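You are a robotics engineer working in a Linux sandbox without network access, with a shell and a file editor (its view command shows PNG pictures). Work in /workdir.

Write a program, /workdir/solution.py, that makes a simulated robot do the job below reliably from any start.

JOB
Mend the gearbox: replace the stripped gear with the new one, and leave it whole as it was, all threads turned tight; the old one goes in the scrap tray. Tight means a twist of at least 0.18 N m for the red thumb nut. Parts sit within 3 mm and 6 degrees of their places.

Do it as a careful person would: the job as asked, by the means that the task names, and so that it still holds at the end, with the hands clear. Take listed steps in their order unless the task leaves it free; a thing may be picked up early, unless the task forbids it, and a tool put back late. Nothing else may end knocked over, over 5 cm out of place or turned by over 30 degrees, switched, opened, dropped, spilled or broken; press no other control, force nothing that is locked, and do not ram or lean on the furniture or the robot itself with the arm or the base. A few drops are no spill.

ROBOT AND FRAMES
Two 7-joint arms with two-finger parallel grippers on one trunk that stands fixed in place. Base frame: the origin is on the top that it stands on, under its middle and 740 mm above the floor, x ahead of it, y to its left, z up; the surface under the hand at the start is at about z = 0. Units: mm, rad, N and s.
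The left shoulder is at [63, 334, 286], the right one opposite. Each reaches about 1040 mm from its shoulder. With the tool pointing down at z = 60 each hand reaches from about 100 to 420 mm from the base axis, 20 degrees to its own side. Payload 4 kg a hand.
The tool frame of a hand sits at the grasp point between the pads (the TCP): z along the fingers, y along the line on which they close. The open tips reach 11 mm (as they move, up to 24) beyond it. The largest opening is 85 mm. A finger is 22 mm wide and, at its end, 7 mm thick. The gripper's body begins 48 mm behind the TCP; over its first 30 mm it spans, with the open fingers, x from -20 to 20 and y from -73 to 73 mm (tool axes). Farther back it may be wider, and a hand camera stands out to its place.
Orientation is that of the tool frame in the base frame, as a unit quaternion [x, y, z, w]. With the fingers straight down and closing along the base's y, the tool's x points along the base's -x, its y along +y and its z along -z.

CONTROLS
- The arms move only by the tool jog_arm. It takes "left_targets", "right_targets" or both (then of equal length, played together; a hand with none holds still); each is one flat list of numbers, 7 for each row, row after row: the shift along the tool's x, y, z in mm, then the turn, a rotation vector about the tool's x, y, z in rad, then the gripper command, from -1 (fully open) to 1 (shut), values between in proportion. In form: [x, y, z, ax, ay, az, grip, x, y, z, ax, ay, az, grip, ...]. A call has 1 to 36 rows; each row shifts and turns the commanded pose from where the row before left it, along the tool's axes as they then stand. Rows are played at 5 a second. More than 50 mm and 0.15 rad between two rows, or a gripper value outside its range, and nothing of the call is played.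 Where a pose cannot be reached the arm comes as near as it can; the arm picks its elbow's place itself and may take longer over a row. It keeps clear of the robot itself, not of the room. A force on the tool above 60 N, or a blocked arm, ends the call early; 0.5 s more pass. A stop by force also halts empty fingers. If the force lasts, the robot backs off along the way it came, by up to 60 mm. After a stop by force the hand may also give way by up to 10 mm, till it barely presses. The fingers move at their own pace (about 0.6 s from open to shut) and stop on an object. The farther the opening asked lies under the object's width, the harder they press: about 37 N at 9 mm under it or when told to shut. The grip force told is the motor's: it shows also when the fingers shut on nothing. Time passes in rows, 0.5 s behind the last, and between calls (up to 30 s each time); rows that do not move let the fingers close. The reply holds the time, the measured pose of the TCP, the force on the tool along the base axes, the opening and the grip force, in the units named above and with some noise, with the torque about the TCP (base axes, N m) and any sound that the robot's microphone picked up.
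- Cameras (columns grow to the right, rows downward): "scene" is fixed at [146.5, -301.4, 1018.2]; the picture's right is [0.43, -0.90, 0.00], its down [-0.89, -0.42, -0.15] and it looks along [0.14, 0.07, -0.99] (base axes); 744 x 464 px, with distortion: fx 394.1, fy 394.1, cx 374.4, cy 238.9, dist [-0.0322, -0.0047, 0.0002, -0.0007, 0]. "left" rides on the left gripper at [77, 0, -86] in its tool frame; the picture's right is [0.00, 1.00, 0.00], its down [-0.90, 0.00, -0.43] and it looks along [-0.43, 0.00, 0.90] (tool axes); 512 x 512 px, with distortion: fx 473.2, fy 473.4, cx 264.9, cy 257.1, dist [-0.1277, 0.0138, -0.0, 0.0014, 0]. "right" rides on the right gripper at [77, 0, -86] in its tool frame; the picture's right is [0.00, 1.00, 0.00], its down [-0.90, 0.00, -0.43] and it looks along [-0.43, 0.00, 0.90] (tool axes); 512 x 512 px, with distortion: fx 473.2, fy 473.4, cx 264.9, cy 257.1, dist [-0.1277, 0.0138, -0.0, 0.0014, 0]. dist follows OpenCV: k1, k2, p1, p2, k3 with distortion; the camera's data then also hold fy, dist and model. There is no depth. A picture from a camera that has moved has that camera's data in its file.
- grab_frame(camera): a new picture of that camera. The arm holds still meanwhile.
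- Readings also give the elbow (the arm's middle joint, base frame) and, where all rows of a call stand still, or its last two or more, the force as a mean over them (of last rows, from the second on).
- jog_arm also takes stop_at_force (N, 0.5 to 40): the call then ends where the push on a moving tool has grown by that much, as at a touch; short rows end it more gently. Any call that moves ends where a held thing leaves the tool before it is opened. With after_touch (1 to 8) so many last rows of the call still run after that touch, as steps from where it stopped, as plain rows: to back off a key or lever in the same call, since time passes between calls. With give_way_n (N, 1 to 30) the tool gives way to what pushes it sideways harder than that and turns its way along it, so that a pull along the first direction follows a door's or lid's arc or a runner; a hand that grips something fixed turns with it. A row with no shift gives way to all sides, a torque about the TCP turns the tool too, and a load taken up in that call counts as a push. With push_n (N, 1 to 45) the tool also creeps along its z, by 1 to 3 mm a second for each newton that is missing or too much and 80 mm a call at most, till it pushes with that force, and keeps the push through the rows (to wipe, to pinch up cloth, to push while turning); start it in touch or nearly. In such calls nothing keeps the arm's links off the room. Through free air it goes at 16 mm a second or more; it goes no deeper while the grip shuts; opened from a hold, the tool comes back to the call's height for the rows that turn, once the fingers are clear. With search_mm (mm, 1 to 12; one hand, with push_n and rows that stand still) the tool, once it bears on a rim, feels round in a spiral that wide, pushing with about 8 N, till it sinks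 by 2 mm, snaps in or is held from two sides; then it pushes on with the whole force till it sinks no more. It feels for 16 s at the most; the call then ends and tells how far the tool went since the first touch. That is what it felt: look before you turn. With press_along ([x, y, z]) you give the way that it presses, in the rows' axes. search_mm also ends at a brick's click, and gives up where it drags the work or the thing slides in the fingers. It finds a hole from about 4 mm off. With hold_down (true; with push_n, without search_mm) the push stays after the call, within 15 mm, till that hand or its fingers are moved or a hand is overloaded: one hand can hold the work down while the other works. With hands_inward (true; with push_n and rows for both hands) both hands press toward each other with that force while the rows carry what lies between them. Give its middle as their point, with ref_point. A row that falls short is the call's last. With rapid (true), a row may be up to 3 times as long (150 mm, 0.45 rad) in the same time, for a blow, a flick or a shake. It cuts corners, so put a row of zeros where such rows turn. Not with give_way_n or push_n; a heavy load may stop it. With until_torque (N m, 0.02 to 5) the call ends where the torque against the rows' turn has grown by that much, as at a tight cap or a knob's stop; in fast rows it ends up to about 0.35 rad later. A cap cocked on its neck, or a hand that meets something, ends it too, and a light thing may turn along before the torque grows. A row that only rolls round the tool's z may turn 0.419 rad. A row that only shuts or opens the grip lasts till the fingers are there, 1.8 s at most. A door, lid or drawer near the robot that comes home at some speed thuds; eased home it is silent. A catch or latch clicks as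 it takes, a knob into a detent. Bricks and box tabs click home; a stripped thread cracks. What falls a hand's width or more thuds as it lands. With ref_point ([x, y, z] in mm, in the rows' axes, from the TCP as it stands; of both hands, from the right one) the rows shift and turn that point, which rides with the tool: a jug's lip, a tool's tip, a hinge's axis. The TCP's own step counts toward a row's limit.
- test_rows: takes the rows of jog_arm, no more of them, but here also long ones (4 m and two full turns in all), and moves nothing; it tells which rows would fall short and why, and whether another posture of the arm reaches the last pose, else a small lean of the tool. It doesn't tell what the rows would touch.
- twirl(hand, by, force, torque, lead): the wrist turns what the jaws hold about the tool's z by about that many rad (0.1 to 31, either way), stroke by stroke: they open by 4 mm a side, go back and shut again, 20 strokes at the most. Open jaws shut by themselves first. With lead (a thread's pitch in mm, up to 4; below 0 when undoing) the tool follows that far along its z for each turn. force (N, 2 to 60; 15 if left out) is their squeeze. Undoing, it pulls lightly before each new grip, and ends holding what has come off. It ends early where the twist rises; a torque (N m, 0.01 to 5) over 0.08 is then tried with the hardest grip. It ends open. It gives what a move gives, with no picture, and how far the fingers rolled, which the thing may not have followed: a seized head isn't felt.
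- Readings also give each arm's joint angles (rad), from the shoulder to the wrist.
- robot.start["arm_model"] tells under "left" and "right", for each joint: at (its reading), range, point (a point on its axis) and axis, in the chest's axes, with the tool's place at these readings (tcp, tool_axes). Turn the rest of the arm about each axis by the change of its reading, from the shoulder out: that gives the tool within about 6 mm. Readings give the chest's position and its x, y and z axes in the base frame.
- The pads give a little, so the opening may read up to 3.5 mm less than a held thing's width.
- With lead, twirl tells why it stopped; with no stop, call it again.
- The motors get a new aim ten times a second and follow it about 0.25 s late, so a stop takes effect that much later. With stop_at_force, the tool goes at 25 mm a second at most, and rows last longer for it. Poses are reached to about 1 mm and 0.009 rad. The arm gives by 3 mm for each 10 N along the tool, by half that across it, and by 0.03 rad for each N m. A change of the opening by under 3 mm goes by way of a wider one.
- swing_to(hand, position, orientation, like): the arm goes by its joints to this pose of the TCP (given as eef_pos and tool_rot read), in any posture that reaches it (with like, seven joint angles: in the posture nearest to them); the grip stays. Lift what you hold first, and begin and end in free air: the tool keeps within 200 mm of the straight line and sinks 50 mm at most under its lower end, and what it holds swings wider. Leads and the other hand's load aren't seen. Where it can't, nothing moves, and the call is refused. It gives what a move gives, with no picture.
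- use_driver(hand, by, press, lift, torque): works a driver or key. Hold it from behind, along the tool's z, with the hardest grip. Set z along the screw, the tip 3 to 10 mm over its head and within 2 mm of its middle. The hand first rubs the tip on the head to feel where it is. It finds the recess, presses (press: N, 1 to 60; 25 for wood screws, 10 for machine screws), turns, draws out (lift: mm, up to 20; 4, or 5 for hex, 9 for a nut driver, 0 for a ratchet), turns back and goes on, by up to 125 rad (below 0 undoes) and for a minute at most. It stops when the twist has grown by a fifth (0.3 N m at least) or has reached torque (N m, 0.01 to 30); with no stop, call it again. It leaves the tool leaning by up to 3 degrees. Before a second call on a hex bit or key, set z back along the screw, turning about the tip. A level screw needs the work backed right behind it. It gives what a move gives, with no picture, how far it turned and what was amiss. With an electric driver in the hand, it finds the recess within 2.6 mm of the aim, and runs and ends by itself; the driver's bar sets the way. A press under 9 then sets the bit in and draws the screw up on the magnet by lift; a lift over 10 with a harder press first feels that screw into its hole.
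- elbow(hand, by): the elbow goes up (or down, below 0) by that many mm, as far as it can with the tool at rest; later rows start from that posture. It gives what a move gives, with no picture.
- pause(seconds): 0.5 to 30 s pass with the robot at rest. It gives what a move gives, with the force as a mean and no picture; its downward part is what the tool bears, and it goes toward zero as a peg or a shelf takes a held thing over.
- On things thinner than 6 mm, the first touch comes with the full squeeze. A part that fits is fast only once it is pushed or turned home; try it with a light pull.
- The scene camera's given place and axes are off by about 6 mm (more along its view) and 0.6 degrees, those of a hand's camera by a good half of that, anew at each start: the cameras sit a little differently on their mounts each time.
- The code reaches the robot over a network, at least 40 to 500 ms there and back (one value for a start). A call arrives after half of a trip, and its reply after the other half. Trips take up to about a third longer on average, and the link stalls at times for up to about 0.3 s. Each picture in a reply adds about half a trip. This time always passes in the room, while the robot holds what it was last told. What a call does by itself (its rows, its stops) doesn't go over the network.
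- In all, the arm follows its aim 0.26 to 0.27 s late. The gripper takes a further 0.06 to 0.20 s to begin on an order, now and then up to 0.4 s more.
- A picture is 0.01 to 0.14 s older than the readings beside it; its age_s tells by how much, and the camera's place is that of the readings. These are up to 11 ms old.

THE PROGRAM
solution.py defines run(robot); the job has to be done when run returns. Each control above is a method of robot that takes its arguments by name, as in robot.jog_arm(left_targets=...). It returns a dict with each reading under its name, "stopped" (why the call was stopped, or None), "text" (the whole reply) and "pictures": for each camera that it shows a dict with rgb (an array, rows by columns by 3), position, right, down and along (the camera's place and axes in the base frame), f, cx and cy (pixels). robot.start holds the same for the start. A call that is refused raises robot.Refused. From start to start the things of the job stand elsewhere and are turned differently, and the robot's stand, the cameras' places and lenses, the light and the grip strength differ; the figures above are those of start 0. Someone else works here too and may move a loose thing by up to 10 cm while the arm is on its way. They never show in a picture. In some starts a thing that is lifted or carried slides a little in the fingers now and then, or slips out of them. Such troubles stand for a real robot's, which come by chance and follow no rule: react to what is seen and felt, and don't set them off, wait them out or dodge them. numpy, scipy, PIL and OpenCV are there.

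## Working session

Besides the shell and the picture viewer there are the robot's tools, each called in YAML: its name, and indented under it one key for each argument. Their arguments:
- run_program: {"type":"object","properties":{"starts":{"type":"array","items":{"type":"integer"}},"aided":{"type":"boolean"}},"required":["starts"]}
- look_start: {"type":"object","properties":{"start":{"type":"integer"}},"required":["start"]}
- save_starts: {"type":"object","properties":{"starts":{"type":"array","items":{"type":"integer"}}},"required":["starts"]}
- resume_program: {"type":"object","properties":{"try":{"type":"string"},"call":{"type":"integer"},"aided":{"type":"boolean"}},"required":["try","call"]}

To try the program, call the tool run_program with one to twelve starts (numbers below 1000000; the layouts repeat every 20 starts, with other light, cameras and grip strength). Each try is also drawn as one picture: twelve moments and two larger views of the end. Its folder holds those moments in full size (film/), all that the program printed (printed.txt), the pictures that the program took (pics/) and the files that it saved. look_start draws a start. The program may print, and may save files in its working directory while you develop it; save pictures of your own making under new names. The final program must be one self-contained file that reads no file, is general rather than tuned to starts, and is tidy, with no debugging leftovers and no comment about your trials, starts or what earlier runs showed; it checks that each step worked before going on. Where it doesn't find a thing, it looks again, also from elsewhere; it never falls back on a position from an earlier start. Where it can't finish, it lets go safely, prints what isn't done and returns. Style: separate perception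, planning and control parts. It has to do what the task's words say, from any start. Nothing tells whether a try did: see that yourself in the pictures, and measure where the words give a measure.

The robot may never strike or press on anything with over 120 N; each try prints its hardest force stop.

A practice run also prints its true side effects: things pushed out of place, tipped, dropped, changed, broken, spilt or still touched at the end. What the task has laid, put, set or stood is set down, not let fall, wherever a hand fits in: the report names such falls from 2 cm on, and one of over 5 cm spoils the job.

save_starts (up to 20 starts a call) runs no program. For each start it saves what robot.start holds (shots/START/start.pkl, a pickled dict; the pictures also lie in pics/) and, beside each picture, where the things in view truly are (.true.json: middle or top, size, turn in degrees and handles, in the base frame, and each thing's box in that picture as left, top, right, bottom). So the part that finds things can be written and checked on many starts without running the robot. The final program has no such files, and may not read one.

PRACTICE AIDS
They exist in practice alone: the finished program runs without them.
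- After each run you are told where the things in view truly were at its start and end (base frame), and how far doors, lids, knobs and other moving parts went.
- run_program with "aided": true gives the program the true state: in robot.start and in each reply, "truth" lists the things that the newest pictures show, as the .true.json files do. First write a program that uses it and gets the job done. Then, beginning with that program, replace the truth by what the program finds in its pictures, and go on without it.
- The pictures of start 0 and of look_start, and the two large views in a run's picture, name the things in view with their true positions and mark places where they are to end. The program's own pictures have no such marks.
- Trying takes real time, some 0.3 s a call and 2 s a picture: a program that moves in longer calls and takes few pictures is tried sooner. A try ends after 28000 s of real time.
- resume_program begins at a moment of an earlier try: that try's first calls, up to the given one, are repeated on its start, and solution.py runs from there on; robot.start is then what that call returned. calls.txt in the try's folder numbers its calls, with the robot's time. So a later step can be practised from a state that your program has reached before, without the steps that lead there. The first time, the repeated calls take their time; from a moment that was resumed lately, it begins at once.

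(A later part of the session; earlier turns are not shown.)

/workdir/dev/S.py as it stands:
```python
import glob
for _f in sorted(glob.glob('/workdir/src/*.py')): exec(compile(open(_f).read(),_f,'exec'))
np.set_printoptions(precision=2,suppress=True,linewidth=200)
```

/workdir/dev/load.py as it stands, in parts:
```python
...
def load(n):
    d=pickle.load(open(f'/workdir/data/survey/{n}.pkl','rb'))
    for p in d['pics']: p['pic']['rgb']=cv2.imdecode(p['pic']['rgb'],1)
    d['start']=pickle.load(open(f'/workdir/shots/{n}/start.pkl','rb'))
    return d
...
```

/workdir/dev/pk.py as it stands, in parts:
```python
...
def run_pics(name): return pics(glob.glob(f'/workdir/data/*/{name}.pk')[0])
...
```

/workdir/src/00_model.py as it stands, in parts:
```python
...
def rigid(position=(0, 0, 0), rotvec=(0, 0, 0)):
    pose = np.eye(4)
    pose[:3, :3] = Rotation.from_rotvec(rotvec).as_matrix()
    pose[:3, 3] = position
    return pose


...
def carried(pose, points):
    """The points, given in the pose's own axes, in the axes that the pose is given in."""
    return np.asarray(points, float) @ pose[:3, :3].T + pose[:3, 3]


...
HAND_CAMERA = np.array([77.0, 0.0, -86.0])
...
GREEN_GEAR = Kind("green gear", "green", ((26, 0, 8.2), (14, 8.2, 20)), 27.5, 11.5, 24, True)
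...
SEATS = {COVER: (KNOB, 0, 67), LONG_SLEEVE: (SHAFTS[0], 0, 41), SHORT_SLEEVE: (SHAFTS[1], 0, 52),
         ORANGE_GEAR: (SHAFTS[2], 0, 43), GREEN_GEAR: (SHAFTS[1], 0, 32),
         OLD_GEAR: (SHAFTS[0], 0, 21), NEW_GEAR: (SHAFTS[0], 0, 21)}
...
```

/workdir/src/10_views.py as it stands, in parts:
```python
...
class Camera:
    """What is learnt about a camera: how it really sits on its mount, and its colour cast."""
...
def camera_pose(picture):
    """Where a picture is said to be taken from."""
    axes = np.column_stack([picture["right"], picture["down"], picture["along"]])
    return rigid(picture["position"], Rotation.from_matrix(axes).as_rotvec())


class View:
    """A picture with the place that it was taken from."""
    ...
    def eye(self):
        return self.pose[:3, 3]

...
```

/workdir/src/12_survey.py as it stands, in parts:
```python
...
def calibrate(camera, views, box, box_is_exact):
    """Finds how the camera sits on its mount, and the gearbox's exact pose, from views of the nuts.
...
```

```bash
cd /workdir; python3 dev/lg.py 025; mkdir -p data/r025; for s in 13 16; do cp runs/025_start$s/log.txt data/r025/025_start$s.txt; cp runs/025_start$s/pics.pk data/r025/025_start$s.pk; done; df -h /workdir | tail -1; du -sh runs data
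```

```text
== 025_start13
 251.5 #194 reply [108.4 622.6 249.4] F [ 0.3 -0.1 -0.8] w 85.3 left hand out of reach, approached as far as the arm can: row 15 (row 15: joint 1 at its end (1 is at the shoulder); short by 22.0 mm an
 903.9 #558 hold green gear w 27.2 d [-1.7 -0. ] dyaw -0.28 pose[491.9 -62.9 0. ] y-132.8 t0.1 TRUE [490.0, -64.0, 10.0] y-133.0 t0
 955.3 #597 hold orange gear w 15.6 d [-1.6 0.3] dyaw -0.26 pose[ 273.8 -182.7 0.2] y-129.1 t0.1 TRUE [272.0, -184.0, 21.0] y-115.0 t0
 962.5 #600 reply [265.7 25.8 144.7] F [0.1 0.1 0.7] w 0.2 stopped in row 11 (right hand): the held thing left the tool
 962.5 #600 insert right RAISED Retry('the orange gear is not in the fingers')
 964.8 #602 put_aside right -> None
 989.8 #622 find_on_axis orange gear<lost pose[265.4 25. 93.5] y-103.6 t0.2> -> None
1029.6 #647 locate orange gear [319.9 -91.9 21. ] -> pose[309.6 -96.2 29. ] y-168.2 t122.6
1029.6 #647 find orange gear<astray pose[309.6 -96.2 29. ] y-168.2 t122.6> -> None
1067.5 #663 turn_over orange gear<lost pose[ 280.8 -188.8 11.7] y157.8 t28.3> -> None
1104.2 #689 locate orange gear [ 272.3 -179.9 21. ] -> pose[ 267.3 -182.5 0. ] y-0.6 t0.0
1104.2 #689 find orange gear<table pose[ 267.3 -182.5 0. ] y-0.6 t0.0> -> None
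1128.4 #709 hold orange gear w 16.2 d [-1.6 -0. ] dyaw -0.18 pose[ 268.6 -181.7 0.1] y-0.6 t0.1 TRUE [266.0, -183.0, 21.0] y110.0 t0
1175.5 #748 hold long sleeve w 13.9 d [-1.3 0.2] dyaw 0.00 pose[105.5 153.6 -0.2] y-95.4 t0.1 TRUE [105.0, 152.0, 13.0] y-116.0 t0
1222.0 #786 hold short sleeve w 14.1 d [-2.2 0. ] dyaw -0.00 pose[345.6 -38.3 0.1] y-140.8 t0.2 TRUE [343.0, -39.0, 7.0] y-141.0 t0
1246.5 #798 press right 4 -> None
1280.9 #827 hold cover w 22.0 d [-1.4 0.1] dyaw 0.16 pose[ 490.6 -255.8 0.1] y-137.8 t0.1 TRUE [480.0, -263.0, 15.0] y-138.0 t0
1332.3 #867 hold thumb nut w 25.6 d [-1.9 0.2] dyaw -0.00 pose[ 346.6 -110.7 0. ] y-90.4 t0.1 TRUE [344.0, -112.0, 9.0] y91.0 t1
1502.5 #967 hold thumb nut w 26.3 d [-1.9 -0.1] dyaw -0.00 pose[ 444.5 -134.3 0.2] y-135.0 t0.1 TRUE [442.0, -135.0, 9.0] y-42.0 t1
1671.3 #1061 hold thumb nut w 25.8 d [-1.7 0.1] dyaw 0.00 pose[ 372. -207.3 0.1] y-136.6 t0.1 TRUE [370.0, -208.0, 9.0] y-46.0 t1
1795.0 #1116 main right calibrated [np.True_, np.True_] real 1993.9974796772003
== 025_start16
 696.1 #361 seen long sleeve table d [-2.6 1.7] pose[172.8 202.1 0. ] y-45.3 t0.0 TRUE [175.0, 202.0, 13.0] y-45.0 t0
 891.8 #492 press right 4 -> None
 907.7 #496 press right [[274.6 185.9 107.4 1. 0. ],[274.6 185.9 107.4 1. 0. ]] 8 -> None
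 915.5 #502 seen new gear seat d [-2.6 -1.1] pose[277.2 186.7 20.6] y-107.9 t0.0 TRUE [279.0, 187.0, 31.0] y72.0 t0
 937.9 #521 hold green gear w 26.9 d [2. 0.1] dyaw -0.30 pose[ 220.6 -110.3 0.2] y-142.2 t0.1 TRUE [223.0, -109.0, 10.0] y-142.0 t0
 967.9 #537 press right 4 -> None
 980.5 #544 seen green gear seat d [-2.7 -0.8] pose[251. 160.9 31.6] y-148.7 t0.0 TRUE [253.0, 161.0, 42.0] y-148.0 t0
1083.9 #616 press right 4 -> None
1092.1 #619 press right [[276.2 186.3 107.2 0.8 0. ],[276.2 186.3 107.2 0.8 0. ]] 8 -> None
1099.9 #626 seen long sleeve seat d [-2.7 -0.7] pose[276.9 187.1 40.6] y-113.0 t0.0 TRUE [278.0, 187.0, 54.0] y-113.0 t0
1154.3 #662 press right 4 -> None
1224.6 #715 UNSEEN thumb nut lost d [0. 0.] pose[175.5 249.3 0. ] y-123.9 t0.0 TRUE [249.0, 304.0, 9.0] y-32.0 t0
1224.6 #715 pick_up right thumb nut<lost pose[175.5 249.3 0. ] y-123.9 t0.0> [0.00] RAISED Retry('the thumb nut is not where it was')
1260.2 #740 locate thumb nut [248.8 303.9 9. ] -> pose[248. 304.1 0. ] y0.0 t0.0
1260.2 #740 find thumb nut<table pose[248. 304.1 0. ] y0.0 t0.0> -> None
1298.1 #769 hold thumb nut w 24.6 d [-1.8 -0.1] dyaw 0.00 pose[297.3 253.6 106.4] y58.6 t0.4 TRUE [299.0, 254.0, 118.0] y28.0 t0
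1298.1 #769 screw_on right RAISED Retry('the thumb nut slid in the fingers')
1319.3 #781 put_aside right -> None
1339.6 #799 hold thumb nut w 25.0 d [1.5 0.2] dyaw -0.00 pose[172.3 246.3 0. ] y-56.4 t0.1 TRUE [174.0, 247.0, 9.0] y-86.0 t0
1816.2 #1025 main right calibrated [np.True_, np.True_] real 2009.1837949752808
/dev/vda        252G  5.7G   76G   7% /
3.0G	runs
1.3G	data
```

View /workdir/runs/025_start13/film.png

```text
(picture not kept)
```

```bash
cd /workdir; for f in data/r024/024_start16.txt data/r025/025_start16.txt data/r024/024_start13.txt data/r025/025_start13.txt; do echo == $f; grep -E "measure_gearbox|locate new" $f | cut -c1-150; grep -E " seen | hold " $f | head -9 | sed 's/  */ /g' | cut -c1-150; done; diff <(sed -n '/^class Hand:/,/^class Mover/p' runs/024_start13/solution.py) <(sed -n '/^class Hand:/,/^class Mover/p' solution.py)
```

```text
== data/r024/024_start16.txt
 153.5 #117   measure_gearbox right -> pose[255.1 165.1  -0.3] y-135.0 t0.0
 215.3 #148   measure_gearbox left -> pose[257.  165.1  -0.3] y-135.0 t0.0
 258.4 #169     locate new gear [415.4 167.6  10. ] -> None
 297.2 #191     locate new gear [152.5 128.7  10. ] -> None
 368.2 #236     locate new gear [455.8 233.   10. ] -> pose[455.4 233.7   0. ] y-50.9 t0.0
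 492.9 #280 seen thumb nut table d [-1.2 1.3] pose[175.5 249.9 0. ] y-123.9 t0.0 TRUE [177.0, 249.0, 9.0] y-32.0 t0
 612.9 #325 seen thumb nut table d [-1.4 1.1] pose[318.7 57.4 0. ] y-112.4 t0.0 TRUE [320.0, 57.0, 9.0] y-20.0 t0
 726.1 #367 seen thumb nut table d [-1.4 0.2] pose[223.2 -87.4 0. ] y-94.9 t0.0 TRUE [225.0, -88.0, 9.0] y-4.0 t0
 731.0 #371 seen cover seat d [-0.6 0.1] pose[263.2 173.9 66.7] y-135.0 t0.0 TRUE [257.0, 165.0, 82.0] y-135.0 t0
 761.4 #391 seen cover table d [-3.3 -0.9] pose[ 3.3 174.8 0. ] y128.7 t0.0 TRUE [-2.0, 184.0, 15.0] y129.0 t0
 770.5 #397 seen long sleeve seat d [ 0.3 -0.3] pose[277. 186.4 40.7] y-135.0 t0.0 TRUE [278.0, 186.0, 54.0] y-135.0 t0
 797.1 #414 seen long sleeve table d [-1.9 1.6] pose[295.8 -13.7 0. ] y-69.5 t0.0 TRUE [297.0, -14.0, 13.0] y-69.0 t0
 801.9 #418 seen short sleeve seat d [0.3 0.1] pose[251.3 161. 51.7] y-135.0 t0.0 TRUE [253.0, 161.0, 59.0] y-135.0 t0
 827.1 #435 seen short sleeve table d [-1.3 0.5] pose[199.5 321.4 0. ] y-153.3 t0.0 TRUE [201.0, 321.0, 7.0] y-153.0 t0
== data/r025/025_start16.txt
 159.8 #122   measure_gearbox right -> pose[255.2 165.1  -0.4] y-135.1 t0.0
 212.9 #154   measure_gearbox left -> pose[256.9 165.1  -0.4] y-135.1 t0.0
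 254.2 #175     locate new gear [415.5 167.3  10. ] -> pose[416.  166.6   0. ] y-44.8 t0.0
 388.2 #224 seen thumb nut table d [-1.3 1. ] pose[175.5 249.3 0. ] y-123.9 t0.0 TRUE [177.0, 249.0, 9.0] y-32.0 t0
 508.1 #269 seen thumb nut table d [-1.6 -0. ] pose[318.3 55.8 0. ] y-112.4 t0.0 TRUE [320.0, 55.0, 9.0] y-21.0 t0
 622.7 #312 seen thumb nut table d [-1.2 0.1] pose[367.7 103.5 0. ] y-96.3 t0.0 TRUE [369.0, 103.0, 9.0] y-3.0 t0
 627.0 #316 seen cover seat d [-0.7 0.1] pose[263.1 173.9 66.6] y-135.1 t0.0 TRUE [257.0, 165.0, 82.0] y-135.0 t0
 653.5 #334 seen cover table d [-1.3 -1.4] pose[-17. 148.7 0. ] y-171.0 t0.0 TRUE [-27.0, 146.0, 15.0] y-171.0 t0
 663.9 #340 seen long sleeve seat d [-0.2 -0.4] pose[276.7 186.3 40.6] y-135.1 t0.0 TRUE [278.0, 186.0, 54.0] y-135.0 t0
 696.1 #361 seen long sleeve table d [-2.6 1.7] pose[172.8 202.1 0. ] y-45.3 t0.0 TRUE [175.0, 202.0, 13.0] y-45.0 t0
 701.7 #365 seen short sleeve seat d [0.1 0.1] pose[251.2 161.1 51.6] y-135.1 t0.0 TRUE [253.0, 161.0, 59.0] y-135.0 t0
 725.7 #380 seen short sleeve table d [-1.9 0.5] pose[221.4 249.4 0. ] y-71.1 t0.0 TRUE [223.0, 249.0, 7.0] y-71.0 t0
== data/r024/024_start13.txt
 134.2 #116   measure_gearbox right -> pose[215.8 148.1   0. ] y-90.0 t0.0
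 172.6 #139   measure_gearbox left -> pose[214.6 147.6   0. ] y-90.0 t0.0
 239.7 #171     locate new gear [164.8 405.9  10. ] -> pose[162.8 406.9   0. ] y-70.2 t0.0
 379.8 #243 seen thumb nut table d [1.1 0.2] pose[ 345.6 -111.4 0. ] y-89.7 t0.0 TRUE [345.0, -112.0, 9.0] y103.0 t0
 879.2 #538 unscrew right thumb nut<lost pose[247.8 240.1 72. ] y-90.0 t0.0> RAISED Retry('the fingers did not get hold of the thumb nut')
1730.3 #1096 unscrew right thumb nut<lost pose[247.8 240.1 72. ] y-90.0 t0.0> RAISED Retry('the fingers did not get hold of the thumb nut')
2579.4 #1655 unscrew right thumb nut<lost pose[247.8 240.1 72. ] y-90.0 t0.0> RAISED Retry('the fingers did not get hold of the thumb nut')
3420.0 #2209 unscrew right thumb nut<lost pose[247.8 240.1 72. ] y-90.0 t0.0> RAISED Retry('the fingers did not get hold of the thumb nut')
== data/r025/025_start13.txt
 139.5 #121   measure_gearbox right -> pose[215.8 148.   -0.2] y-90.1 t0.0
 178.9 #145   measure_gearbox left -> pose[214.6 147.5  -0.1] y-90.1 t0.0
 240.9 #178     locate new gear [165.2 405.   10. ] -> pose[163.2 406.9   0. ] y-70.4 t0.0
 381.7 #251 seen thumb nut table d [ 0.9 -0.1] pose[ 345.1 -111.4 0. ] y-90.3 t0.0 TRUE [344.0, -112.0, 9.0] y91.0 t0
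 499.4 #296 seen thumb nut table d [1.7 0.5] pose[ 442.7 -134.8 0. ] y-134.9 t0.0 TRUE [442.0, -135.0, 9.0] y-42.0 t0
 612.7 #341 seen thumb nut table d [2.4 0.4] pose[ 370.5 -207.7 0. ] y-136.5 t0.0 TRUE [370.0, -208.0, 9.0] y-46.0 t0
 620.5 #346 seen cover seat d [ 0.3 -0.4] pose[216.1 160. 66.8] y-90.1 t0.0 TRUE [215.0, 148.0, 82.0] y-90.0 t0
 647.6 #367 seen cover table d [0.2 0.4] pose[ 489.4 -255.4 0. ] y-137.7 t0.0 TRUE [480.0, -263.0, 15.0] y-138.0 t0
 658.8 #373 seen long sleeve seat d [0.2 0.2] pose[216. 178.9 40.8] y-90.1 t0.0 TRUE [215.0, 179.0, 54.0] y-90.0 t0
 685.1 #393 seen long sleeve table d [1. 0.1] pose[104.6 152.7 0. ] y-95.3 t0.0 TRUE [104.0, 152.0, 13.0] y-115.0 t0
 688.7 #397 seen short sleeve seat d [ 0.2 -0.1] pose[215.9 142.1 51.8] y-90.1 t0.0 TRUE [215.0, 142.0, 59.0] y-90.0 t0
 716.8 #418 seen short sleeve table d [0.3 0.1] pose[343.7 -39.4 0. ] y-140.7 t0.0 TRUE [343.0, -39.0, 7.0] y-141.0 t0
16a17
>         self.from_camera = np.linalg.inv(camera_pose(robot.start["pictures"][side])) @ self.pose
68a70,71
>         if not self.stopped and self._miss(self.aim) > 1:
>             self.settle()
108c111
<     def settle(self):
---
>     def pause(self):
110a114,121
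>     def settle(self):
>         """Waits till the hand has stopped creeping."""
>         for _ in range(5):
>             before = self.pose
>             self.pause()
>             if np.linalg.norm((self.pose - before)[:3, 3]) < 0.4:
>                 break
> 
132c143
<         self.settle()
---
>         self.pause()
156c167,169
<         return View(self.robot.grab_frame(camera=self.side)["pictures"][self.side], self.camera, self.pose, self.width)
---
>         picture = self.robot.grab_frame(camera=self.side)["pictures"][self.side]
>         self.pose = camera_pose(picture) @ self.from_camera
>         return View(picture, self.camera, self.pose, self.width)
```

```bash
cd /workdir; grep -E " seen | hold " data/r025/025_start13.txt | tail -32 | sed 's/  */ /g' | cut -c1-150; echo; grep -E " seen | hold " data/r025/025_start16.txt | sed -n '17,40p' | sed 's/  */ /g' | cut -c1-150; cat dev/db.py dev/pk.py
```

```text
1112.6 #693 seen orange gear table d [-0.1 -0.1] pose[ 267.2 -182.6 0. ] y-0.6 t0.0 TRUE [266.0, -183.0, 21.0] y110.0 t0
1115.6 #696 seen orange gear table d [-0. 0.1] pose[ 267.1 -182.5 0. ] y-0.6 t0.0 TRUE [266.0, -183.0, 21.0] y110.0 t0
1128.4 #709 hold orange gear w 16.2 d [-1.6 -0. ] dyaw -0.18 pose[ 268.6 -181.7 0.1] y-0.6 t0.1 TRUE [266.0, -183.0, 21.0] y110.0 t0
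1137.1 #714 hold orange gear w 16.2 d [-0. -0.1] dyaw -0.11 pose[215.6 104.5 91.7] y31.6 t0.5 TRUE [215.0, 104.0, 113.0] y143.0 t0
1157.3 #729 seen orange gear seat d [1.2 0.7] pose[216.3 103.9 42.8] y31.8 t0.0 TRUE [215.0, 104.0, 64.0] y143.0 t0
1161.1 #733 seen long sleeve table d [-0.1 -0.1] pose[104.4 152.6 0. ] y-95.3 t0.0 TRUE [104.0, 152.0, 13.0] y-115.0 t0
1163.5 #736 seen long sleeve table d [ 0.3 -0.4] pose[104.7 152.3 0. ] y-95.3 t0.0 TRUE [104.0, 152.0, 13.0] y-115.0 t0
1175.5 #748 hold long sleeve w 13.9 d [-1.3 0.2] dyaw 0.00 pose[105.5 153.6 -0.2] y-95.4 t0.1 TRUE [105.0, 152.0, 13.0] y-116.0 t0
1182.8 #753 hold long sleeve w 13.9 d [0. 0.1] dyaw -0.00 pose[216.4 179.2 92.7] y-112.8 t0.3 TRUE [216.0, 179.0, 106.0] y-133.0 t0
1203.1 #768 seen long sleeve seat d [1.3 1.5] pose[216.4 179.2 40.8] y-112.7 t0.0 TRUE [215.0, 179.0, 54.0] y-133.0 t0
1209.5 #773 seen short sleeve table d [0. 0.1] pose[343.8 -39.3 0. ] y-140.7 t0.0 TRUE [343.0, -39.0, 7.0] y-141.0 t0
1211.8 #776 seen short sleeve table d [0.1 0.3] pose[343.9 -39. 0. ] y-140.7 t0.0 TRUE [343.0, -39.0, 7.0] y-141.0 t0
1222.0 #786 hold short sleeve w 14.1 d [-2.2 0. ] dyaw -0.00 pose[345.6 -38.3 0.1] y-140.8 t0.2 TRUE [343.0, -39.0, 7.0] y-141.0 t0
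1231.3 #791 hold short sleeve w 14.1 d [0. 0.1] dyaw 0.00 pose[215.7 143.6 93.3] y-90.4 t0.3 TRUE [215.0, 143.0, 100.0] y-90.0 t0
1255.8 #805 seen short sleeve seat d [1.2 1.2] pose[216.3 142.7 51.8] y-90.5 t0.0 TRUE [215.0, 142.0, 59.0] y-90.0 t0
1264.2 #810 seen cover table d [-0.1 0.1] pose[ 489.4 -255.3 0. ] y-137.6 t0.0 TRUE [480.0, -263.0, 15.0] y-138.0 t0
1267.7 #814 seen cover table d [ 0.2 -0.1] pose[ 489.5 -255.4 0. ] y-137.7 t0.0 TRUE [480.0, -263.0, 15.0] y-138.0 t0
1280.9 #827 hold cover w 22.0 d [-1.4 0.1] dyaw 0.16 pose[ 490.6 -255.8 0.1] y-137.8 t0.1 TRUE [480.0, -263.0, 15.0] y-138.0 t0
1291.9 #832 hold cover w 22.0 d [ 0.5 -0. ] dyaw -0.04 pose[218.1 161.5 105. ] y-90.3 t0.3 TRUE [217.0, 149.0, 119.0] y-90.0 t0
1308.9 #845 seen cover seat d [1.4 0.3] pose[217. 160.9 66.8] y-90.3 t0.0 TRUE [216.0, 149.0, 82.0] y-90.0 t0
1315.7 #850 seen thumb nut table d [-0. -0.1] pose[ 345.1 -111.5 0. ] y-90.3 t0.0 TRUE [344.0, -112.0, 9.0] y91.0 t0
1319.1 #854 seen thumb nut table d [-0.1 -0. ] pose[ 345. -111.6 0. ] y-90.3 t0.0 TRUE [344.0, -112.0, 9.0] y91.0 t0
1332.3 #867 hold thumb nut w 25.6 d [-1.9 0.2] dyaw -0.00 pose[ 346.6 -110.7 0. ] y-90.4 t0.1 TRUE [344.0, -112.0, 9.0] y91.0 t1
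1345.0 #878 hold thumb nut w 25.6 d [ 0. -0.] dyaw -0.00 pose[185.7 240.7 109.4] y10.5 t0.6 TRUE [185.0, 240.0, 119.0] y-168.0 t1
1488.2 #952 seen thumb nut table d [-0.1 -0. ] pose[ 442.6 -134.9 0. ] y-134.9 t0.0 TRUE [442.0, -135.0, 9.0] y-42.0 t0
1490.6 #955 seen thumb nut table d [0.1 0.1] pose[ 442.7 -134.7 0. ] y-134.9 t0.0 TRUE [442.0, -135.0, 9.0] y-42.0 t0
1502.5 #967 hold thumb nut w 26.3 d [-1.9 -0.1] dyaw -0.00 pose[ 444.5 -134.3 0.2] y-135.0 t0.1 TRUE [442.0, -135.0, 9.0] y-42.0 t1
1515.5 #977 hold thumb nut w 26.3 d [-0. 0.] dyaw 0.00 pose[248.9 240.1 107.6] y40.1 t0.4 TRUE [248.0, 240.0, 117.0] y133.0 t1
1657.7 #1047 seen thumb nut table d [ 0.1 -0. ] pose[ 370.6 -207.7 0. ] y-136.5 t0.0 TRUE [370.0, -208.0, 9.0] y-46.0 t0
1661.2 #1051 seen thumb nut table d [ 0.1 -0.2] pose[ 370.7 -207.9 0. ] y-136.5 t0.0 TRUE [370.0, -208.0, 9.0] y-46.0 t0
1671.3 #1061 hold thumb nut w 25.8 d [-1.7 0.1] dyaw 0.00 pose[ 372. -207.3 0.1] y-136.6 t0.1 TRUE [370.0, -208.0, 9.0] y-46.0 t1
1683.8 #1072 hold thumb nut w 25.8 d [-0. 0.] dyaw -0.00 pose[217.5 57.2 107.5] y36.1 t0.5 TRUE [217.0, 57.0, 117.0] y127.0 t1

 851.3 #467 seen new gear table d [-0. -0.] pose[415.9 166.8 0. ] y-44.8 t0.0 TRUE [418.0, 166.0, 10.0] y135.0 t0
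 864.8 #479 hold new gear w 27.1 d [0.5 0.2] dyaw -0.04 pose[415.4 166. 0.1] y-44.7 t0.1 TRUE [417.0, 166.0, 10.0] y135.0 t0
 874.4 #484 hold new gear w 27.1 d [-0. 0.] dyaw 0.06 pose[275.5 185.3 93.7] y-107.1 t0.5 TRUE [277.0, 185.0, 104.0] y73.0 t0
 915.5 #502 seen new gear seat d [-2.6 -1.1] pose[277.2 186.7 20.6] y-107.9 t0.0 TRUE [279.0, 187.0, 31.0] y72.0 t0
 920.8 #506 seen green gear table d [0.1 0.1] pose[ 223.4 -110. 0. ] y-142.1 t0.0 TRUE [225.0, -110.0, 10.0] y-142.0 t0
 924.5 #509 seen green gear table d [-0. 0.2] pose[ 223.4 -109.8 0. ] y-142.1 t0.0 TRUE [225.0, -110.0, 10.0] y-142.0 t0
 937.9 #521 hold green gear w 26.9 d [2. 0.1] dyaw -0.30 pose[ 220.6 -110.3 0.2] y-142.2 t0.1 TRUE [223.0, -109.0, 10.0] y-142.0 t0
 947.4 #526 hold green gear w 26.9 d [-0.1 0. ] dyaw 0.04 pose[248.9 162.6 91. ] y-148.6 t0.2 TRUE [250.0, 162.0, 101.0] y-148.0 t0
 980.5 #544 seen green gear seat d [-2.7 -0.8] pose[251. 160.9 31.6] y-148.7 t0.0 TRUE [253.0, 161.0, 42.0] y-148.0 t0
 986.1 #548 seen orange gear table d [-0.1 -0.1] pose[293.2 -14.3 0. ] y-90.8 t0.0 TRUE [295.0, -15.0, 21.0] y-91.0 t0
 989.7 #551 seen orange gear table d [-0. 0.1] pose[293.2 -14.1 0. ] y-90.8 t0.0 TRUE [295.0, -15.0, 21.0] y-91.0 t0
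1004.3 #563 hold orange gear w 15.7 d [0.6 0.1] dyaw -0.05 pose[292.9 -15. -0. ] y-90.8 t0.0 TRUE [295.0, -15.0, 21.0] y-91.0 t0
1012.9 #568 hold orange gear w 15.7 d [-0. -0.] dyaw -0.02 pose[221.7 132.2 94. ] y-128.5 t0.3 TRUE [224.0, 132.0, 115.0] y-128.0 t0
1033.8 #582 seen orange gear seat d [-2.2 -1.5] pose[223.6 133.7 42.6] y-128.4 t0.0 TRUE [225.0, 133.0, 64.0] y-128.0 t0
1038.7 #586 seen long sleeve table d [0. 0.3] pose[172.9 202.3 0. ] y-45.3 t0.0 TRUE [175.0, 202.0, 13.0] y-45.0 t0
1042.8 #590 seen long sleeve table d [ 0.3 -0.3] pose[173.1 202. 0. ] y-45.3 t0.0 TRUE [175.0, 202.0, 13.0] y-45.0 t0
1055.4 #601 hold long sleeve w 14.0 d [1. 0.1] dyaw 0.00 pose[173.1 201.2 -0. ] y-45.3 t0.1 TRUE [175.0, 202.0, 13.0] y-45.0 t0
1064.8 #606 hold long sleeve w 14.0 d [0.1 0. ] dyaw 0.00 pose[275.4 186.7 92.9] y-112.7 t0.4 TRUE [277.0, 186.0, 105.0] y-113.0 t0
1099.9 #626 seen long sleeve seat d [-2.7 -0.7] pose[276.9 187.1 40.6] y-113.0 t0.0 TRUE [278.0, 187.0, 54.0] y-113.0 t0
1106.6 #630 seen short sleeve table d [-0.3 0. ] pose[221.1 249.4 0. ] y-71.1 t0.0 TRUE [223.0, 249.0, 7.0] y-71.0 t0
1109.6 #633 seen short sleeve table d [-0.1 0. ] pose[221. 249.4 0. ] y-71.1 t0.0 TRUE [223.0, 249.0, 7.0] y-71.0 t0
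1122.8 #645 hold short sleeve w 14.8 d [-0.1 0.2] dyaw -0.00 pose[220.6 248.8 0.3] y-71.1 t0.1 TRUE [223.0, 249.0, 7.0] y-71.0 t0
1133.8 #651 hold short sleeve w 14.8 d [0. 0.1] dyaw -0.00 pose[249.4 160.5 94.1] y-157.5 t0.4 TRUE [251.0, 160.0, 101.0] y-158.0 t0
1161.6 #668 seen short sleeve seat d [-2.2 -1.7] pose[251. 160.5 51.6] y-157.1 t0.0 TRUE [253.0, 160.0, 59.0] y-158.0 t0
import S; from S import *; from pk import *; from load import sheet,ortho
K={k.name:k for k in (NUT,COVER,LONG_SLEEVE,SHORT_SLEEVE,ORANGE_GEAR,GREEN_GEAR,NEW_GEAR,OLD_GEAR)}
TN={NUT:'red thumb nut',COVER:'clear gearbox cover',LONG_SLEEVE:'long sleeve',SHORT_SLEEVE:'short sleeve',ORANGE_GEAR:'orange output gear',GREEN_GEAR:'green gear',NEW_GEAR:'new gear',OLD_GEAR:'stripped gear'}
np.set_printoptions(precision=2,suppress=True,linewidth=200)
def nearest_part(p,kind):
    c=[q for q in p['parts'] if q[0]==kind.name and q[2] is not None]
    return min(c,key=lambda q:np.linalg.norm(q[2][:2,3]-p['tool'][:2,3]))
def truth(p,kind,near):
    c=[t for t in p['truth'] if t['name']==TN[kind]]
    return min(c,key=lambda t:np.linalg.norm(np.array(t['centre'])-near)) if c else None
def rect(v,pose,z,x0,x1,y0,y1,ppm):
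    X,Y=np.meshgrid(np.arange(x0,x1,1/ppm),np.arange(y1,y0,-1/ppm)); P=carried(pose,np.dstack([X,Y,np.full_like(X,z)])); px=v.project(P).astype(np.float32)
    return cv2.remap(v.image,px[...,0],px[...,1],cv2.INTER_CUBIC),(v.inside(px,3)&~v.at(v.mask('fingers'),P))
import pickle,cv2,numpy as np,glob
def pics(run):
    out=[]; f=open(run if run.endswith('.pk') else f'/workdir/runs/{run}/pics.pk','rb')
    while True:
        try: out.append(pickle.load(f))
        except Exception: return out
def rgb(p): return cv2.imdecode(p['pic']['rgb'],1)
import os
def run_pics(name): return pics(glob.glob(f'/workdir/data/*/{name}.pk')[0])
RUNS=sorted(os.path.basename(f)[:-3] for f in glob.glob('/workdir/data/runs/*.pk'))
def views(name,S):
    """all pictures of a run as Views with the run's final mounts"""
    P=run_pics(name); cams={k:S.Camera() for k in ('scene','left','right')}
    for p in P:
        if p['mount'] is not None and not np.allclose(p['mount'],np.eye(4)): cams[p['cam']].mount=p['mount']; cams[p['cam']].calibrated=True
    for p in P:
        q=dict(p['pic']); q['rgb']=rgb(p); p['view']=S.View(q,cams[p['cam']],p['tool'],p['width']); p['run']=name
    for side in ('left','right'):
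        Q=[p for p in P if p['cam']==side]
        if not Q: continue
        X=np.median([np.linalg.inv(p['tool'])@p['view'].given for p in Q],0); X=S.rigid(X[:3,3],S.Rotation.from_matrix(X[:3,:3]).as_rotvec())
        for p in Q: p['tool']=p['view'].tool=p['view'].given@np.linalg.inv(X)
    return P
```

```bash
cd /workdir; ls shots | tr '\n' ' '; cd dev; cat > q2.py <<'E'
from db import *
import pickle
for n in (13,16,0,7):
    st=pickle.load(open(f'/workdir/shots/{n}/start.pkl','rb'))
    P=run_pics(f'024_start{n}')
    for side in ('left','right'):
        T=rigid(st[side+'_eef_pos'],Rotation.from_quat(st[side+'_tool_rot']).as_rotvec()); X0=np.linalg.inv(camera_pose(st['pictures'][side]))@T
        D=np.array([np.linalg.inv(p['tool'])@camera_pose(p['pic'])@X0 for p in P if p['cam']==side]); t=D[:,:3,3]; r=Rotation.from_matrix(D[:,:3,:3]).as_rotvec()*1000
        print(n,side,len(D),'t',np.median(t,0),'mad',np.median(np.abs(t-np.median(t,0)),0),'r',np.median(r,0),'mad',np.median(np.abs(r-np.median(r,0)),0))
print(st['right_eef_pos'],st['right_tool_rot'],{k:v for k,v in st['pictures']['right'].items() if k!='rgb'})
print({k:v for k,v in P[20]['pic'].items() if k!='rgb'})
E
python3 q2.py; cd ..; grep -hE " seen .* seat" data/r024/024_start17.txt | tail -6 | sed 's/  */ /g' | cut -c1-150;  grep -hE " hold " data/r024/024_start17.txt | head -8 | sed 's/  */ /g' | cut -c1-150
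```

```text
0 1 10 11 12 13 14 15 16 17 18 19 2 3 4 5 6 7 8 9 13 left 167 t [-0.78  0.35  0.  ] mad [0.33 0.32 0.12] r [-1.05 -1.11 -0.3 ] mad [0.67 0.95 0.48]
13 right 299 t [1.16 0.08 0.02] mad [0.33 0.59 0.12] r [-0.76 -1.    1.23] mad [0.85 0.89 0.5 ]
16 left 11 t [ 0.85 -0.21 -0.09] mad [0.34 0.33 0.2 ] r [ 1.03 -0.53  0.29] mad [1.36 0.69 0.58]
16 right 52 t [-1.59 -1.26 -0.1 ] mad [0.97 0.54 0.11] r [ 0.29  0.53 -0.04] mad [0.61 0.96 0.55]
0 left 97 t [ 0.17 -0.7  -0.32] mad [0.24 0.23 0.11] r [-0.65 -1.78  0.44] mad [0.77 0.68 0.57]
0 right 11 t [-1.41  1.09 -0.29] mad [0.97 0.78 0.06] r [ 0.04 -0.83  1.01] mad [1.3  0.92 0.3 ]
7 left 11 t [-0.29  0.43  0.09] mad [0.39 0.19 0.1 ] r [-1.01  1.24  1.4 ] mad [0.55 0.58 0.64]
7 right 174 t [ 1.77  0.73 -0.08] mad [0.44 0.53 0.11] r [-2.21  1.05 -0.44] mad [0.75 0.62 0.68]
[452.6, -80.9, 332.4] [0.0, 1.0, 0.001, 0.0] {'position': array([377. , -80.8, 418. ]), 'right': array([0., 1., 0.]), 'down': array([ 0.9 , -0.  ,  0.43]), 'along': array([ 0.43, -0.  , -0.9 ]), 'f': 473.2, 'cx': 264.9, 'cy': 257.1, 'fy': 473.4, 'dist': array([-0.13,  0.01, -0.  ,  0.  ,  0.  ]), 'model': 'radial', 'age_s': 0.136}
{'position': array([159.8, 189.9, 240.2]), 'right': array([0.94, 0.35, 0.  ]), 'down': array([ 0.31, -0.85,  0.43]), 'along': array([ 0.15, -0.4 , -0.9 ]), 'f': 473.2, 'cx': 264.9, 'cy': 257.1, 'fy': 473.4, 'dist': array([-0.13,  0.01, -0.  ,  0.  ,  0.  ]), 'model': 'radial', 'age_s': 0.126}
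 854.7 #481 seen new gear seat d [0.1 0.5] pose[216.2 79.6 21.5] y34.8 t0.0 TRUE [215.0, 79.0, 31.0] y-145.0 t0
 994.3 #579 seen green gear seat d [0.6 0.2] pose[216.1 43.5 32.5] y42.5 t0.0 TRUE [215.0, 42.0, 42.0] y43.0 t0
1039.6 #610 seen orange gear seat d [0.2 0.4] pose[215.9 4.7 43.5] y-95.3 t0.0 TRUE [215.0, 4.0, 64.0] y-95.0 t0
1082.6 #641 seen long sleeve seat d [-0.2 1.3] pose[215.6 79.6 41.5] y-89.7 t0.0 TRUE [215.0, 78.0, 54.0] y-90.0 t0
1172.7 #712 seen short sleeve seat d [-0.1 0.9] pose[215.9 43.5 52.5] y-89.7 t0.0 TRUE [215.0, 43.0, 59.0] y-90.0 t0
1221.5 #749 seen cover seat d [1.3 0.1] pose[217.2 61.3 67.5] y-90.0 t0.0 TRUE [216.0, 48.0, 82.0] y-90.0 t0
 823.4 #462 hold new gear w 27.3 d [-0.1 0.1] dyaw 0.01 pose[176.3 240.3 0. ] y30.3 t0.0 TRUE [176.0, 239.0, 10.0] y-150.0 t0
 831.6 #467 hold new gear w 27.3 d [-0. 0.6] dyaw -0.00 pose[214.7 79.6 92. ] y34.3 t0.1 TRUE [215.0, 79.0, 102.0] y-146.0 t0
 875.4 #497 hold green gear w 27.1 d [-0.3 -1.4] dyaw -0.34 pose[ 511.5 -446.4 -0. ] y-179.5 t0.0 TRUE [511.0, -446.0, 10.0] y-180.0 t0
 886.8 #502 hold green gear w 27.1 d [0.2 2.3] dyaw -0.01 pose[217.4 42.8 93.1] y-77.7 t0.1 TRUE [219.0, 43.0, 103.0] y-78.0 t1
 922.1 #530 hold green gear w 27.5 d [-0.1 -0.8] dyaw 0.08 pose[181.8 251. 0. ] y-86.6 t0.0 TRUE [181.0, 251.0, 10.0] y-87.0 t0
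 931.8 #535 hold green gear w 27.5 d [0.3 1.6] dyaw -0.03 pose[215.5 43.2 93.3] y-17.5 t0.2 TRUE [216.0, 43.0, 103.0] y-17.0 t0
 967.3 #564 hold green gear w 27.1 d [ 0.2 -0.3] dyaw 0.09 pose[176.4 249.9 0. ] y-26.4 t0.0 TRUE [176.0, 249.0, 10.0] y-26.0 t0
 976.7 #569 hold green gear w 27.1 d [0.3 0.8] dyaw -0.19 pose[215.5 43.1 93.4] y42.5 t0.6 TRUE [216.0, 42.0, 103.0] y42.0 t0
```

```bash
cd /workdir/dev; cat > q2.py <<'E'
from db import *
import pickle
for n in (13,16,0,7,17,2,8,12,14,15,18,19):
    P=run_pics(f'024_start{n}')
    for side in ('left','right'):
        Q=[p for p in P if p['cam']==side]
        if len(Q)<30: continue
        A=np.vstack([np.hstack([p['tool'][:3,:3],np.eye(3)[:,:2]]) for p in Q]); y=np.concatenate([p['pic']['position']-p['tool'][:3,3] for p in Q])
        f=least_squares(lambda x:A@x-y,np.zeros(5),loss='soft_l1',f_scale=0.2); r=f.fun.reshape(-1,3)
        f0=least_squares(lambda x:A[:,:3]@x-y,np.zeros(3),loss='soft_l1',f_scale=0.2); r0=f0.fun.reshape(-1,3)
        # truth of box
        t=[t for t in P[30]['truth']+P[20]['truth']+P[25]['truth'] if t['name']=='green gear']
        seat=carried(P[-1]['box'],SEATS[GREEN_GEAR])
        print(n,side,len(Q),'m',f.x[:3],'b',f.x[3:],'res',np.median(np.abs(r),0),np.percentile(np.abs(r),90,0),'| no b',np.median(np.abs(r0),0),'box err',seat[:2]-t[0]['centre'][:2] if t else None)
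E
python3 q2.py
```

```text
13 left 167 m [ 76.82  -0.   -86.48] b [-0.43 -0.2 ] res [0.12 0.11 0.1 ] [0.33 0.29 0.26] | no b [0.36 0.19 0.11] box err [0.84 0.26]
13 right 299 m [ 76.79   0.   -85.82] b [0.92 0.38] res [0.11 0.11 0.11] [0.28 0.29 0.28] | no b [0.78 0.29 0.12] box err [0.84 0.26]
16 right 52 m [ 76.4   -0.05 -84.9 ] b [-1.35  0.14] res [0.13 0.12 0.14] [0.24 0.23 0.25] | no b [1.19 0.21 0.13] box err [-1.96 -0.01]
0 left 97 m [ 76.83  -0.01 -86.59] b [0.32 0.52] res [0.12 0.12 0.13] [0.28 0.25 0.26] | no b [0.21 0.27 0.14] box err [-0.21  0.9 ]
7 right 174 m [ 76.81   0.02 -85.75] b [1.26 0.11] res [0.12 0.11 0.11] [0.3  0.26 0.29] | no b [0.88 0.29 0.11] box err [1.41 0.11]
17 right 147 m [ 76.81   0.01 -85.72] b [0.45 1.23] res [0.11 0.11 0.11] [0.25 0.32 0.25] | no b [0.49 0.47 0.1 ] box err [0.87 1.22]
2 right 107 m [ 76.82   0.03 -85.74] b [-1.22  0.08] res [0.1  0.11 0.11] [0.23 0.22 0.26] | no b [0.47 0.33 0.11] box err [-0.75  0.32]
8 left 98 m [ 76.8   -0.01 -86.55] b [ 0.36 -0.37] res [0.13 0.12 0.12] [0.29 0.29 0.25] | no b [0.18 0.18 0.14] box err [ 0.38 -0.57]
12 right 137 m [ 76.81  -0.03 -85.78] b [0.08 1.06] res [0.11 0.11 0.09] [0.28 0.26 0.26] | no b [0.36 0.34 0.1 ] box err [-0.06  1.24]
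14 left 82 m [ 76.8    0.04 -86.57] b [-0.03 -0.53] res [0.15 0.12 0.1 ] [0.27 0.3  0.26] | no b [0.21 0.29 0.11] box err [-0.02 -0.35]
15 left 121 m [ 76.8   -0.01 -86.6 ] b [-0.11  0.61] res [0.12 0.12 0.12] [0.28 0.27 0.28] | no b [0.21 0.34 0.12] box err [-0.11  0.81]
18 right 132 m [ 76.81  -0.04 -85.79] b [1.01 0.39] res [0.11 0.11 0.11] [0.27 0.28 0.27] | no b [0.26 0.26 0.11] box err [1.15 0.37]
19 right 152 m [ 76.8    0.01 -85.84] b [ 0.45 -0.74] res [0.12 0.11 0.11] [0.29 0.27 0.28] | no b [0.2  0.21 0.12] box err [ 0.51 -0.8 ]
```

```bash
cd /workdir/dev; cat > q3.py <<'E'
from db import *
import pickle,sys
ls=S.least_squares; RES=[]
def spy(*a,**k):
    f=ls(*a,**k)
    if len(f.x)==10 and k.get('loss')=='soft_l1': RES.append(np.sqrt(np.mean(np.minimum(np.abs(f.fun[:-10]),1)**2)))
    return f
S.least_squares=spy
for n in map(int,sys.argv[1:]):
    P=run_pics(f'024_start{n}'); st=pickle.load(open(f'/workdir/shots/{n}/start.pkl','rb'))
    Q=[p for p in P if 'measure_gearbox' in p['tag']]; side=Q[0]['cam']; Q=[p for p in Q if p['cam']==side]; All=[p for p in P if p['cam']==side]
    T=rigid(st[side+'_eef_pos'],Rotation.from_quat(st[side+'_tool_rot']).as_rotvec()); X=np.linalg.inv(T)@camera_pose(st['pictures'][side])
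    b=np.median([p['pic']['position']-carried(p['tool'],HAND_CAMERA) for p in All[:10]],0)
    rb=np.array([Rotation.from_matrix((camera_pose(p['pic'])@np.linalg.inv(p['tool']@X))[:3,:3]).as_rotvec()*1000 for p in All])
    A=np.vstack([np.hstack([p['tool'][:3,:3],np.eye(3)[:,:2]]) for p in All]); f=ls(lambda x:A@x-rb.ravel(),np.zeros(5),loss='soft_l1')
    tr={}
    for p in P[:40]:
        for t in p['truth']: tr.setdefault(t['name'],t)
    out='%d %s b %s rot base %s res %.2f '%(n,side,b,f.x[3:],np.std(f.fun))
    for mode in ('given','reading','shifted'):
        cam=Camera(); vs=[]
        for p in Q:
            v=View(dict(p['pic'],rgb=rgb(p)),cam,p['tool'],p['width'])
            if mode=='reading': v.given=p['tool']@X
            if mode=='shifted': v.given=rigid(-b)@v.given
            vs.append(v)
        box=calibrate(cam,vs,Q[0]['box'],False)
        out+='| %s rms %.2f err %s z %.2f '%(mode,RES[-1],carried(box,SEATS[GREEN_GEAR])[:2]-tr['green gear']['centre'][:2],box[2,3])
    print(out,flush=True)
E
python3 q3.py 16 7 17 0 > f1.txt & python3 q3.py 2 12 8 18 > f2.txt; wait; cat f1.txt f2.txt
```

```text
16 right b [-1.45 -0.1  -1.13] rot base [0.89 0.95] res 0.75 | given rms 0.19 err [-1.96 -0.01] z -0.33 | reading rms 0.34 err [-0.42 -0.42] z -0.37 | shifted rms 0.19 err [-0.52  0.09] z -0.31 
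7 right b [ 1.22  0.13 -0.21] rot base [-0.73 -0.55] res 0.79 | given rms 0.26 err [1.41 0.11] z 0.46 | reading rms 0.25 err [0.03 0.11] z 0.44 | shifted rms 0.27 err [ 0.19 -0.02] z 0.47 
17 right b [ 0.44  1.27 -0.29] rot base [-0.45 -1.87] res 0.82 | given rms 0.29 err [0.87 1.22] z 0.49 | reading rms 0.36 err [0.01 0.08] z 0.72 | shifted rms 0.29 err [ 0.42 -0.05] z 0.51 
0 left b [0.29 0.54 0.64] rot base [-0.05  1.1 ] res 0.82 | given rms 0.30 err [-0.21  0.9 ] z 0.29 | reading rms 0.23 err [-0.4   0.36] z 0.45 | shifted rms 0.30 err [-0.5   0.36] z 0.23 
2 right b [-1.22 -0.   -0.28] rot base [ 0.45 -2.11] res 0.80 | given rms 0.32 err [-0.75  0.32] z 0.46 | reading rms 0.32 err [0.02 0.23] z 0.58 | shifted rms 0.32 err [0.48 0.33] z 0.47 
12 right b [-0.03  1.01 -0.24] rot base [-0.08  0.83] res 0.78 | given rms 0.23 err [-0.06  1.24] z 0.15 | reading rms 0.32 err [-0.04  0.2 ] z 0.15 | shifted rms 0.23 err [-0.03  0.23] z 0.18 
8 left b [ 0.34 -0.48  0.54] rot base [-1.74 -0.77] res 0.81 | given rms 0.28 err [ 0.38 -0.57] z 0.45 | reading rms 0.36 err [-0.1   0.08] z -1.02 | shifted rms 0.28 err [ 0.05 -0.09] z 0.07 
18 right b [ 1.04  0.3  -0.22] rot base [-0.95 -0.72] res 0.81 | given rms 0.24 err [1.15 0.37] z 0.00 | reading rms 0.29 err [-0.01  0.12] z 0.25 | shifted rms 0.24 err [0.11 0.07] z 0.03 
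```

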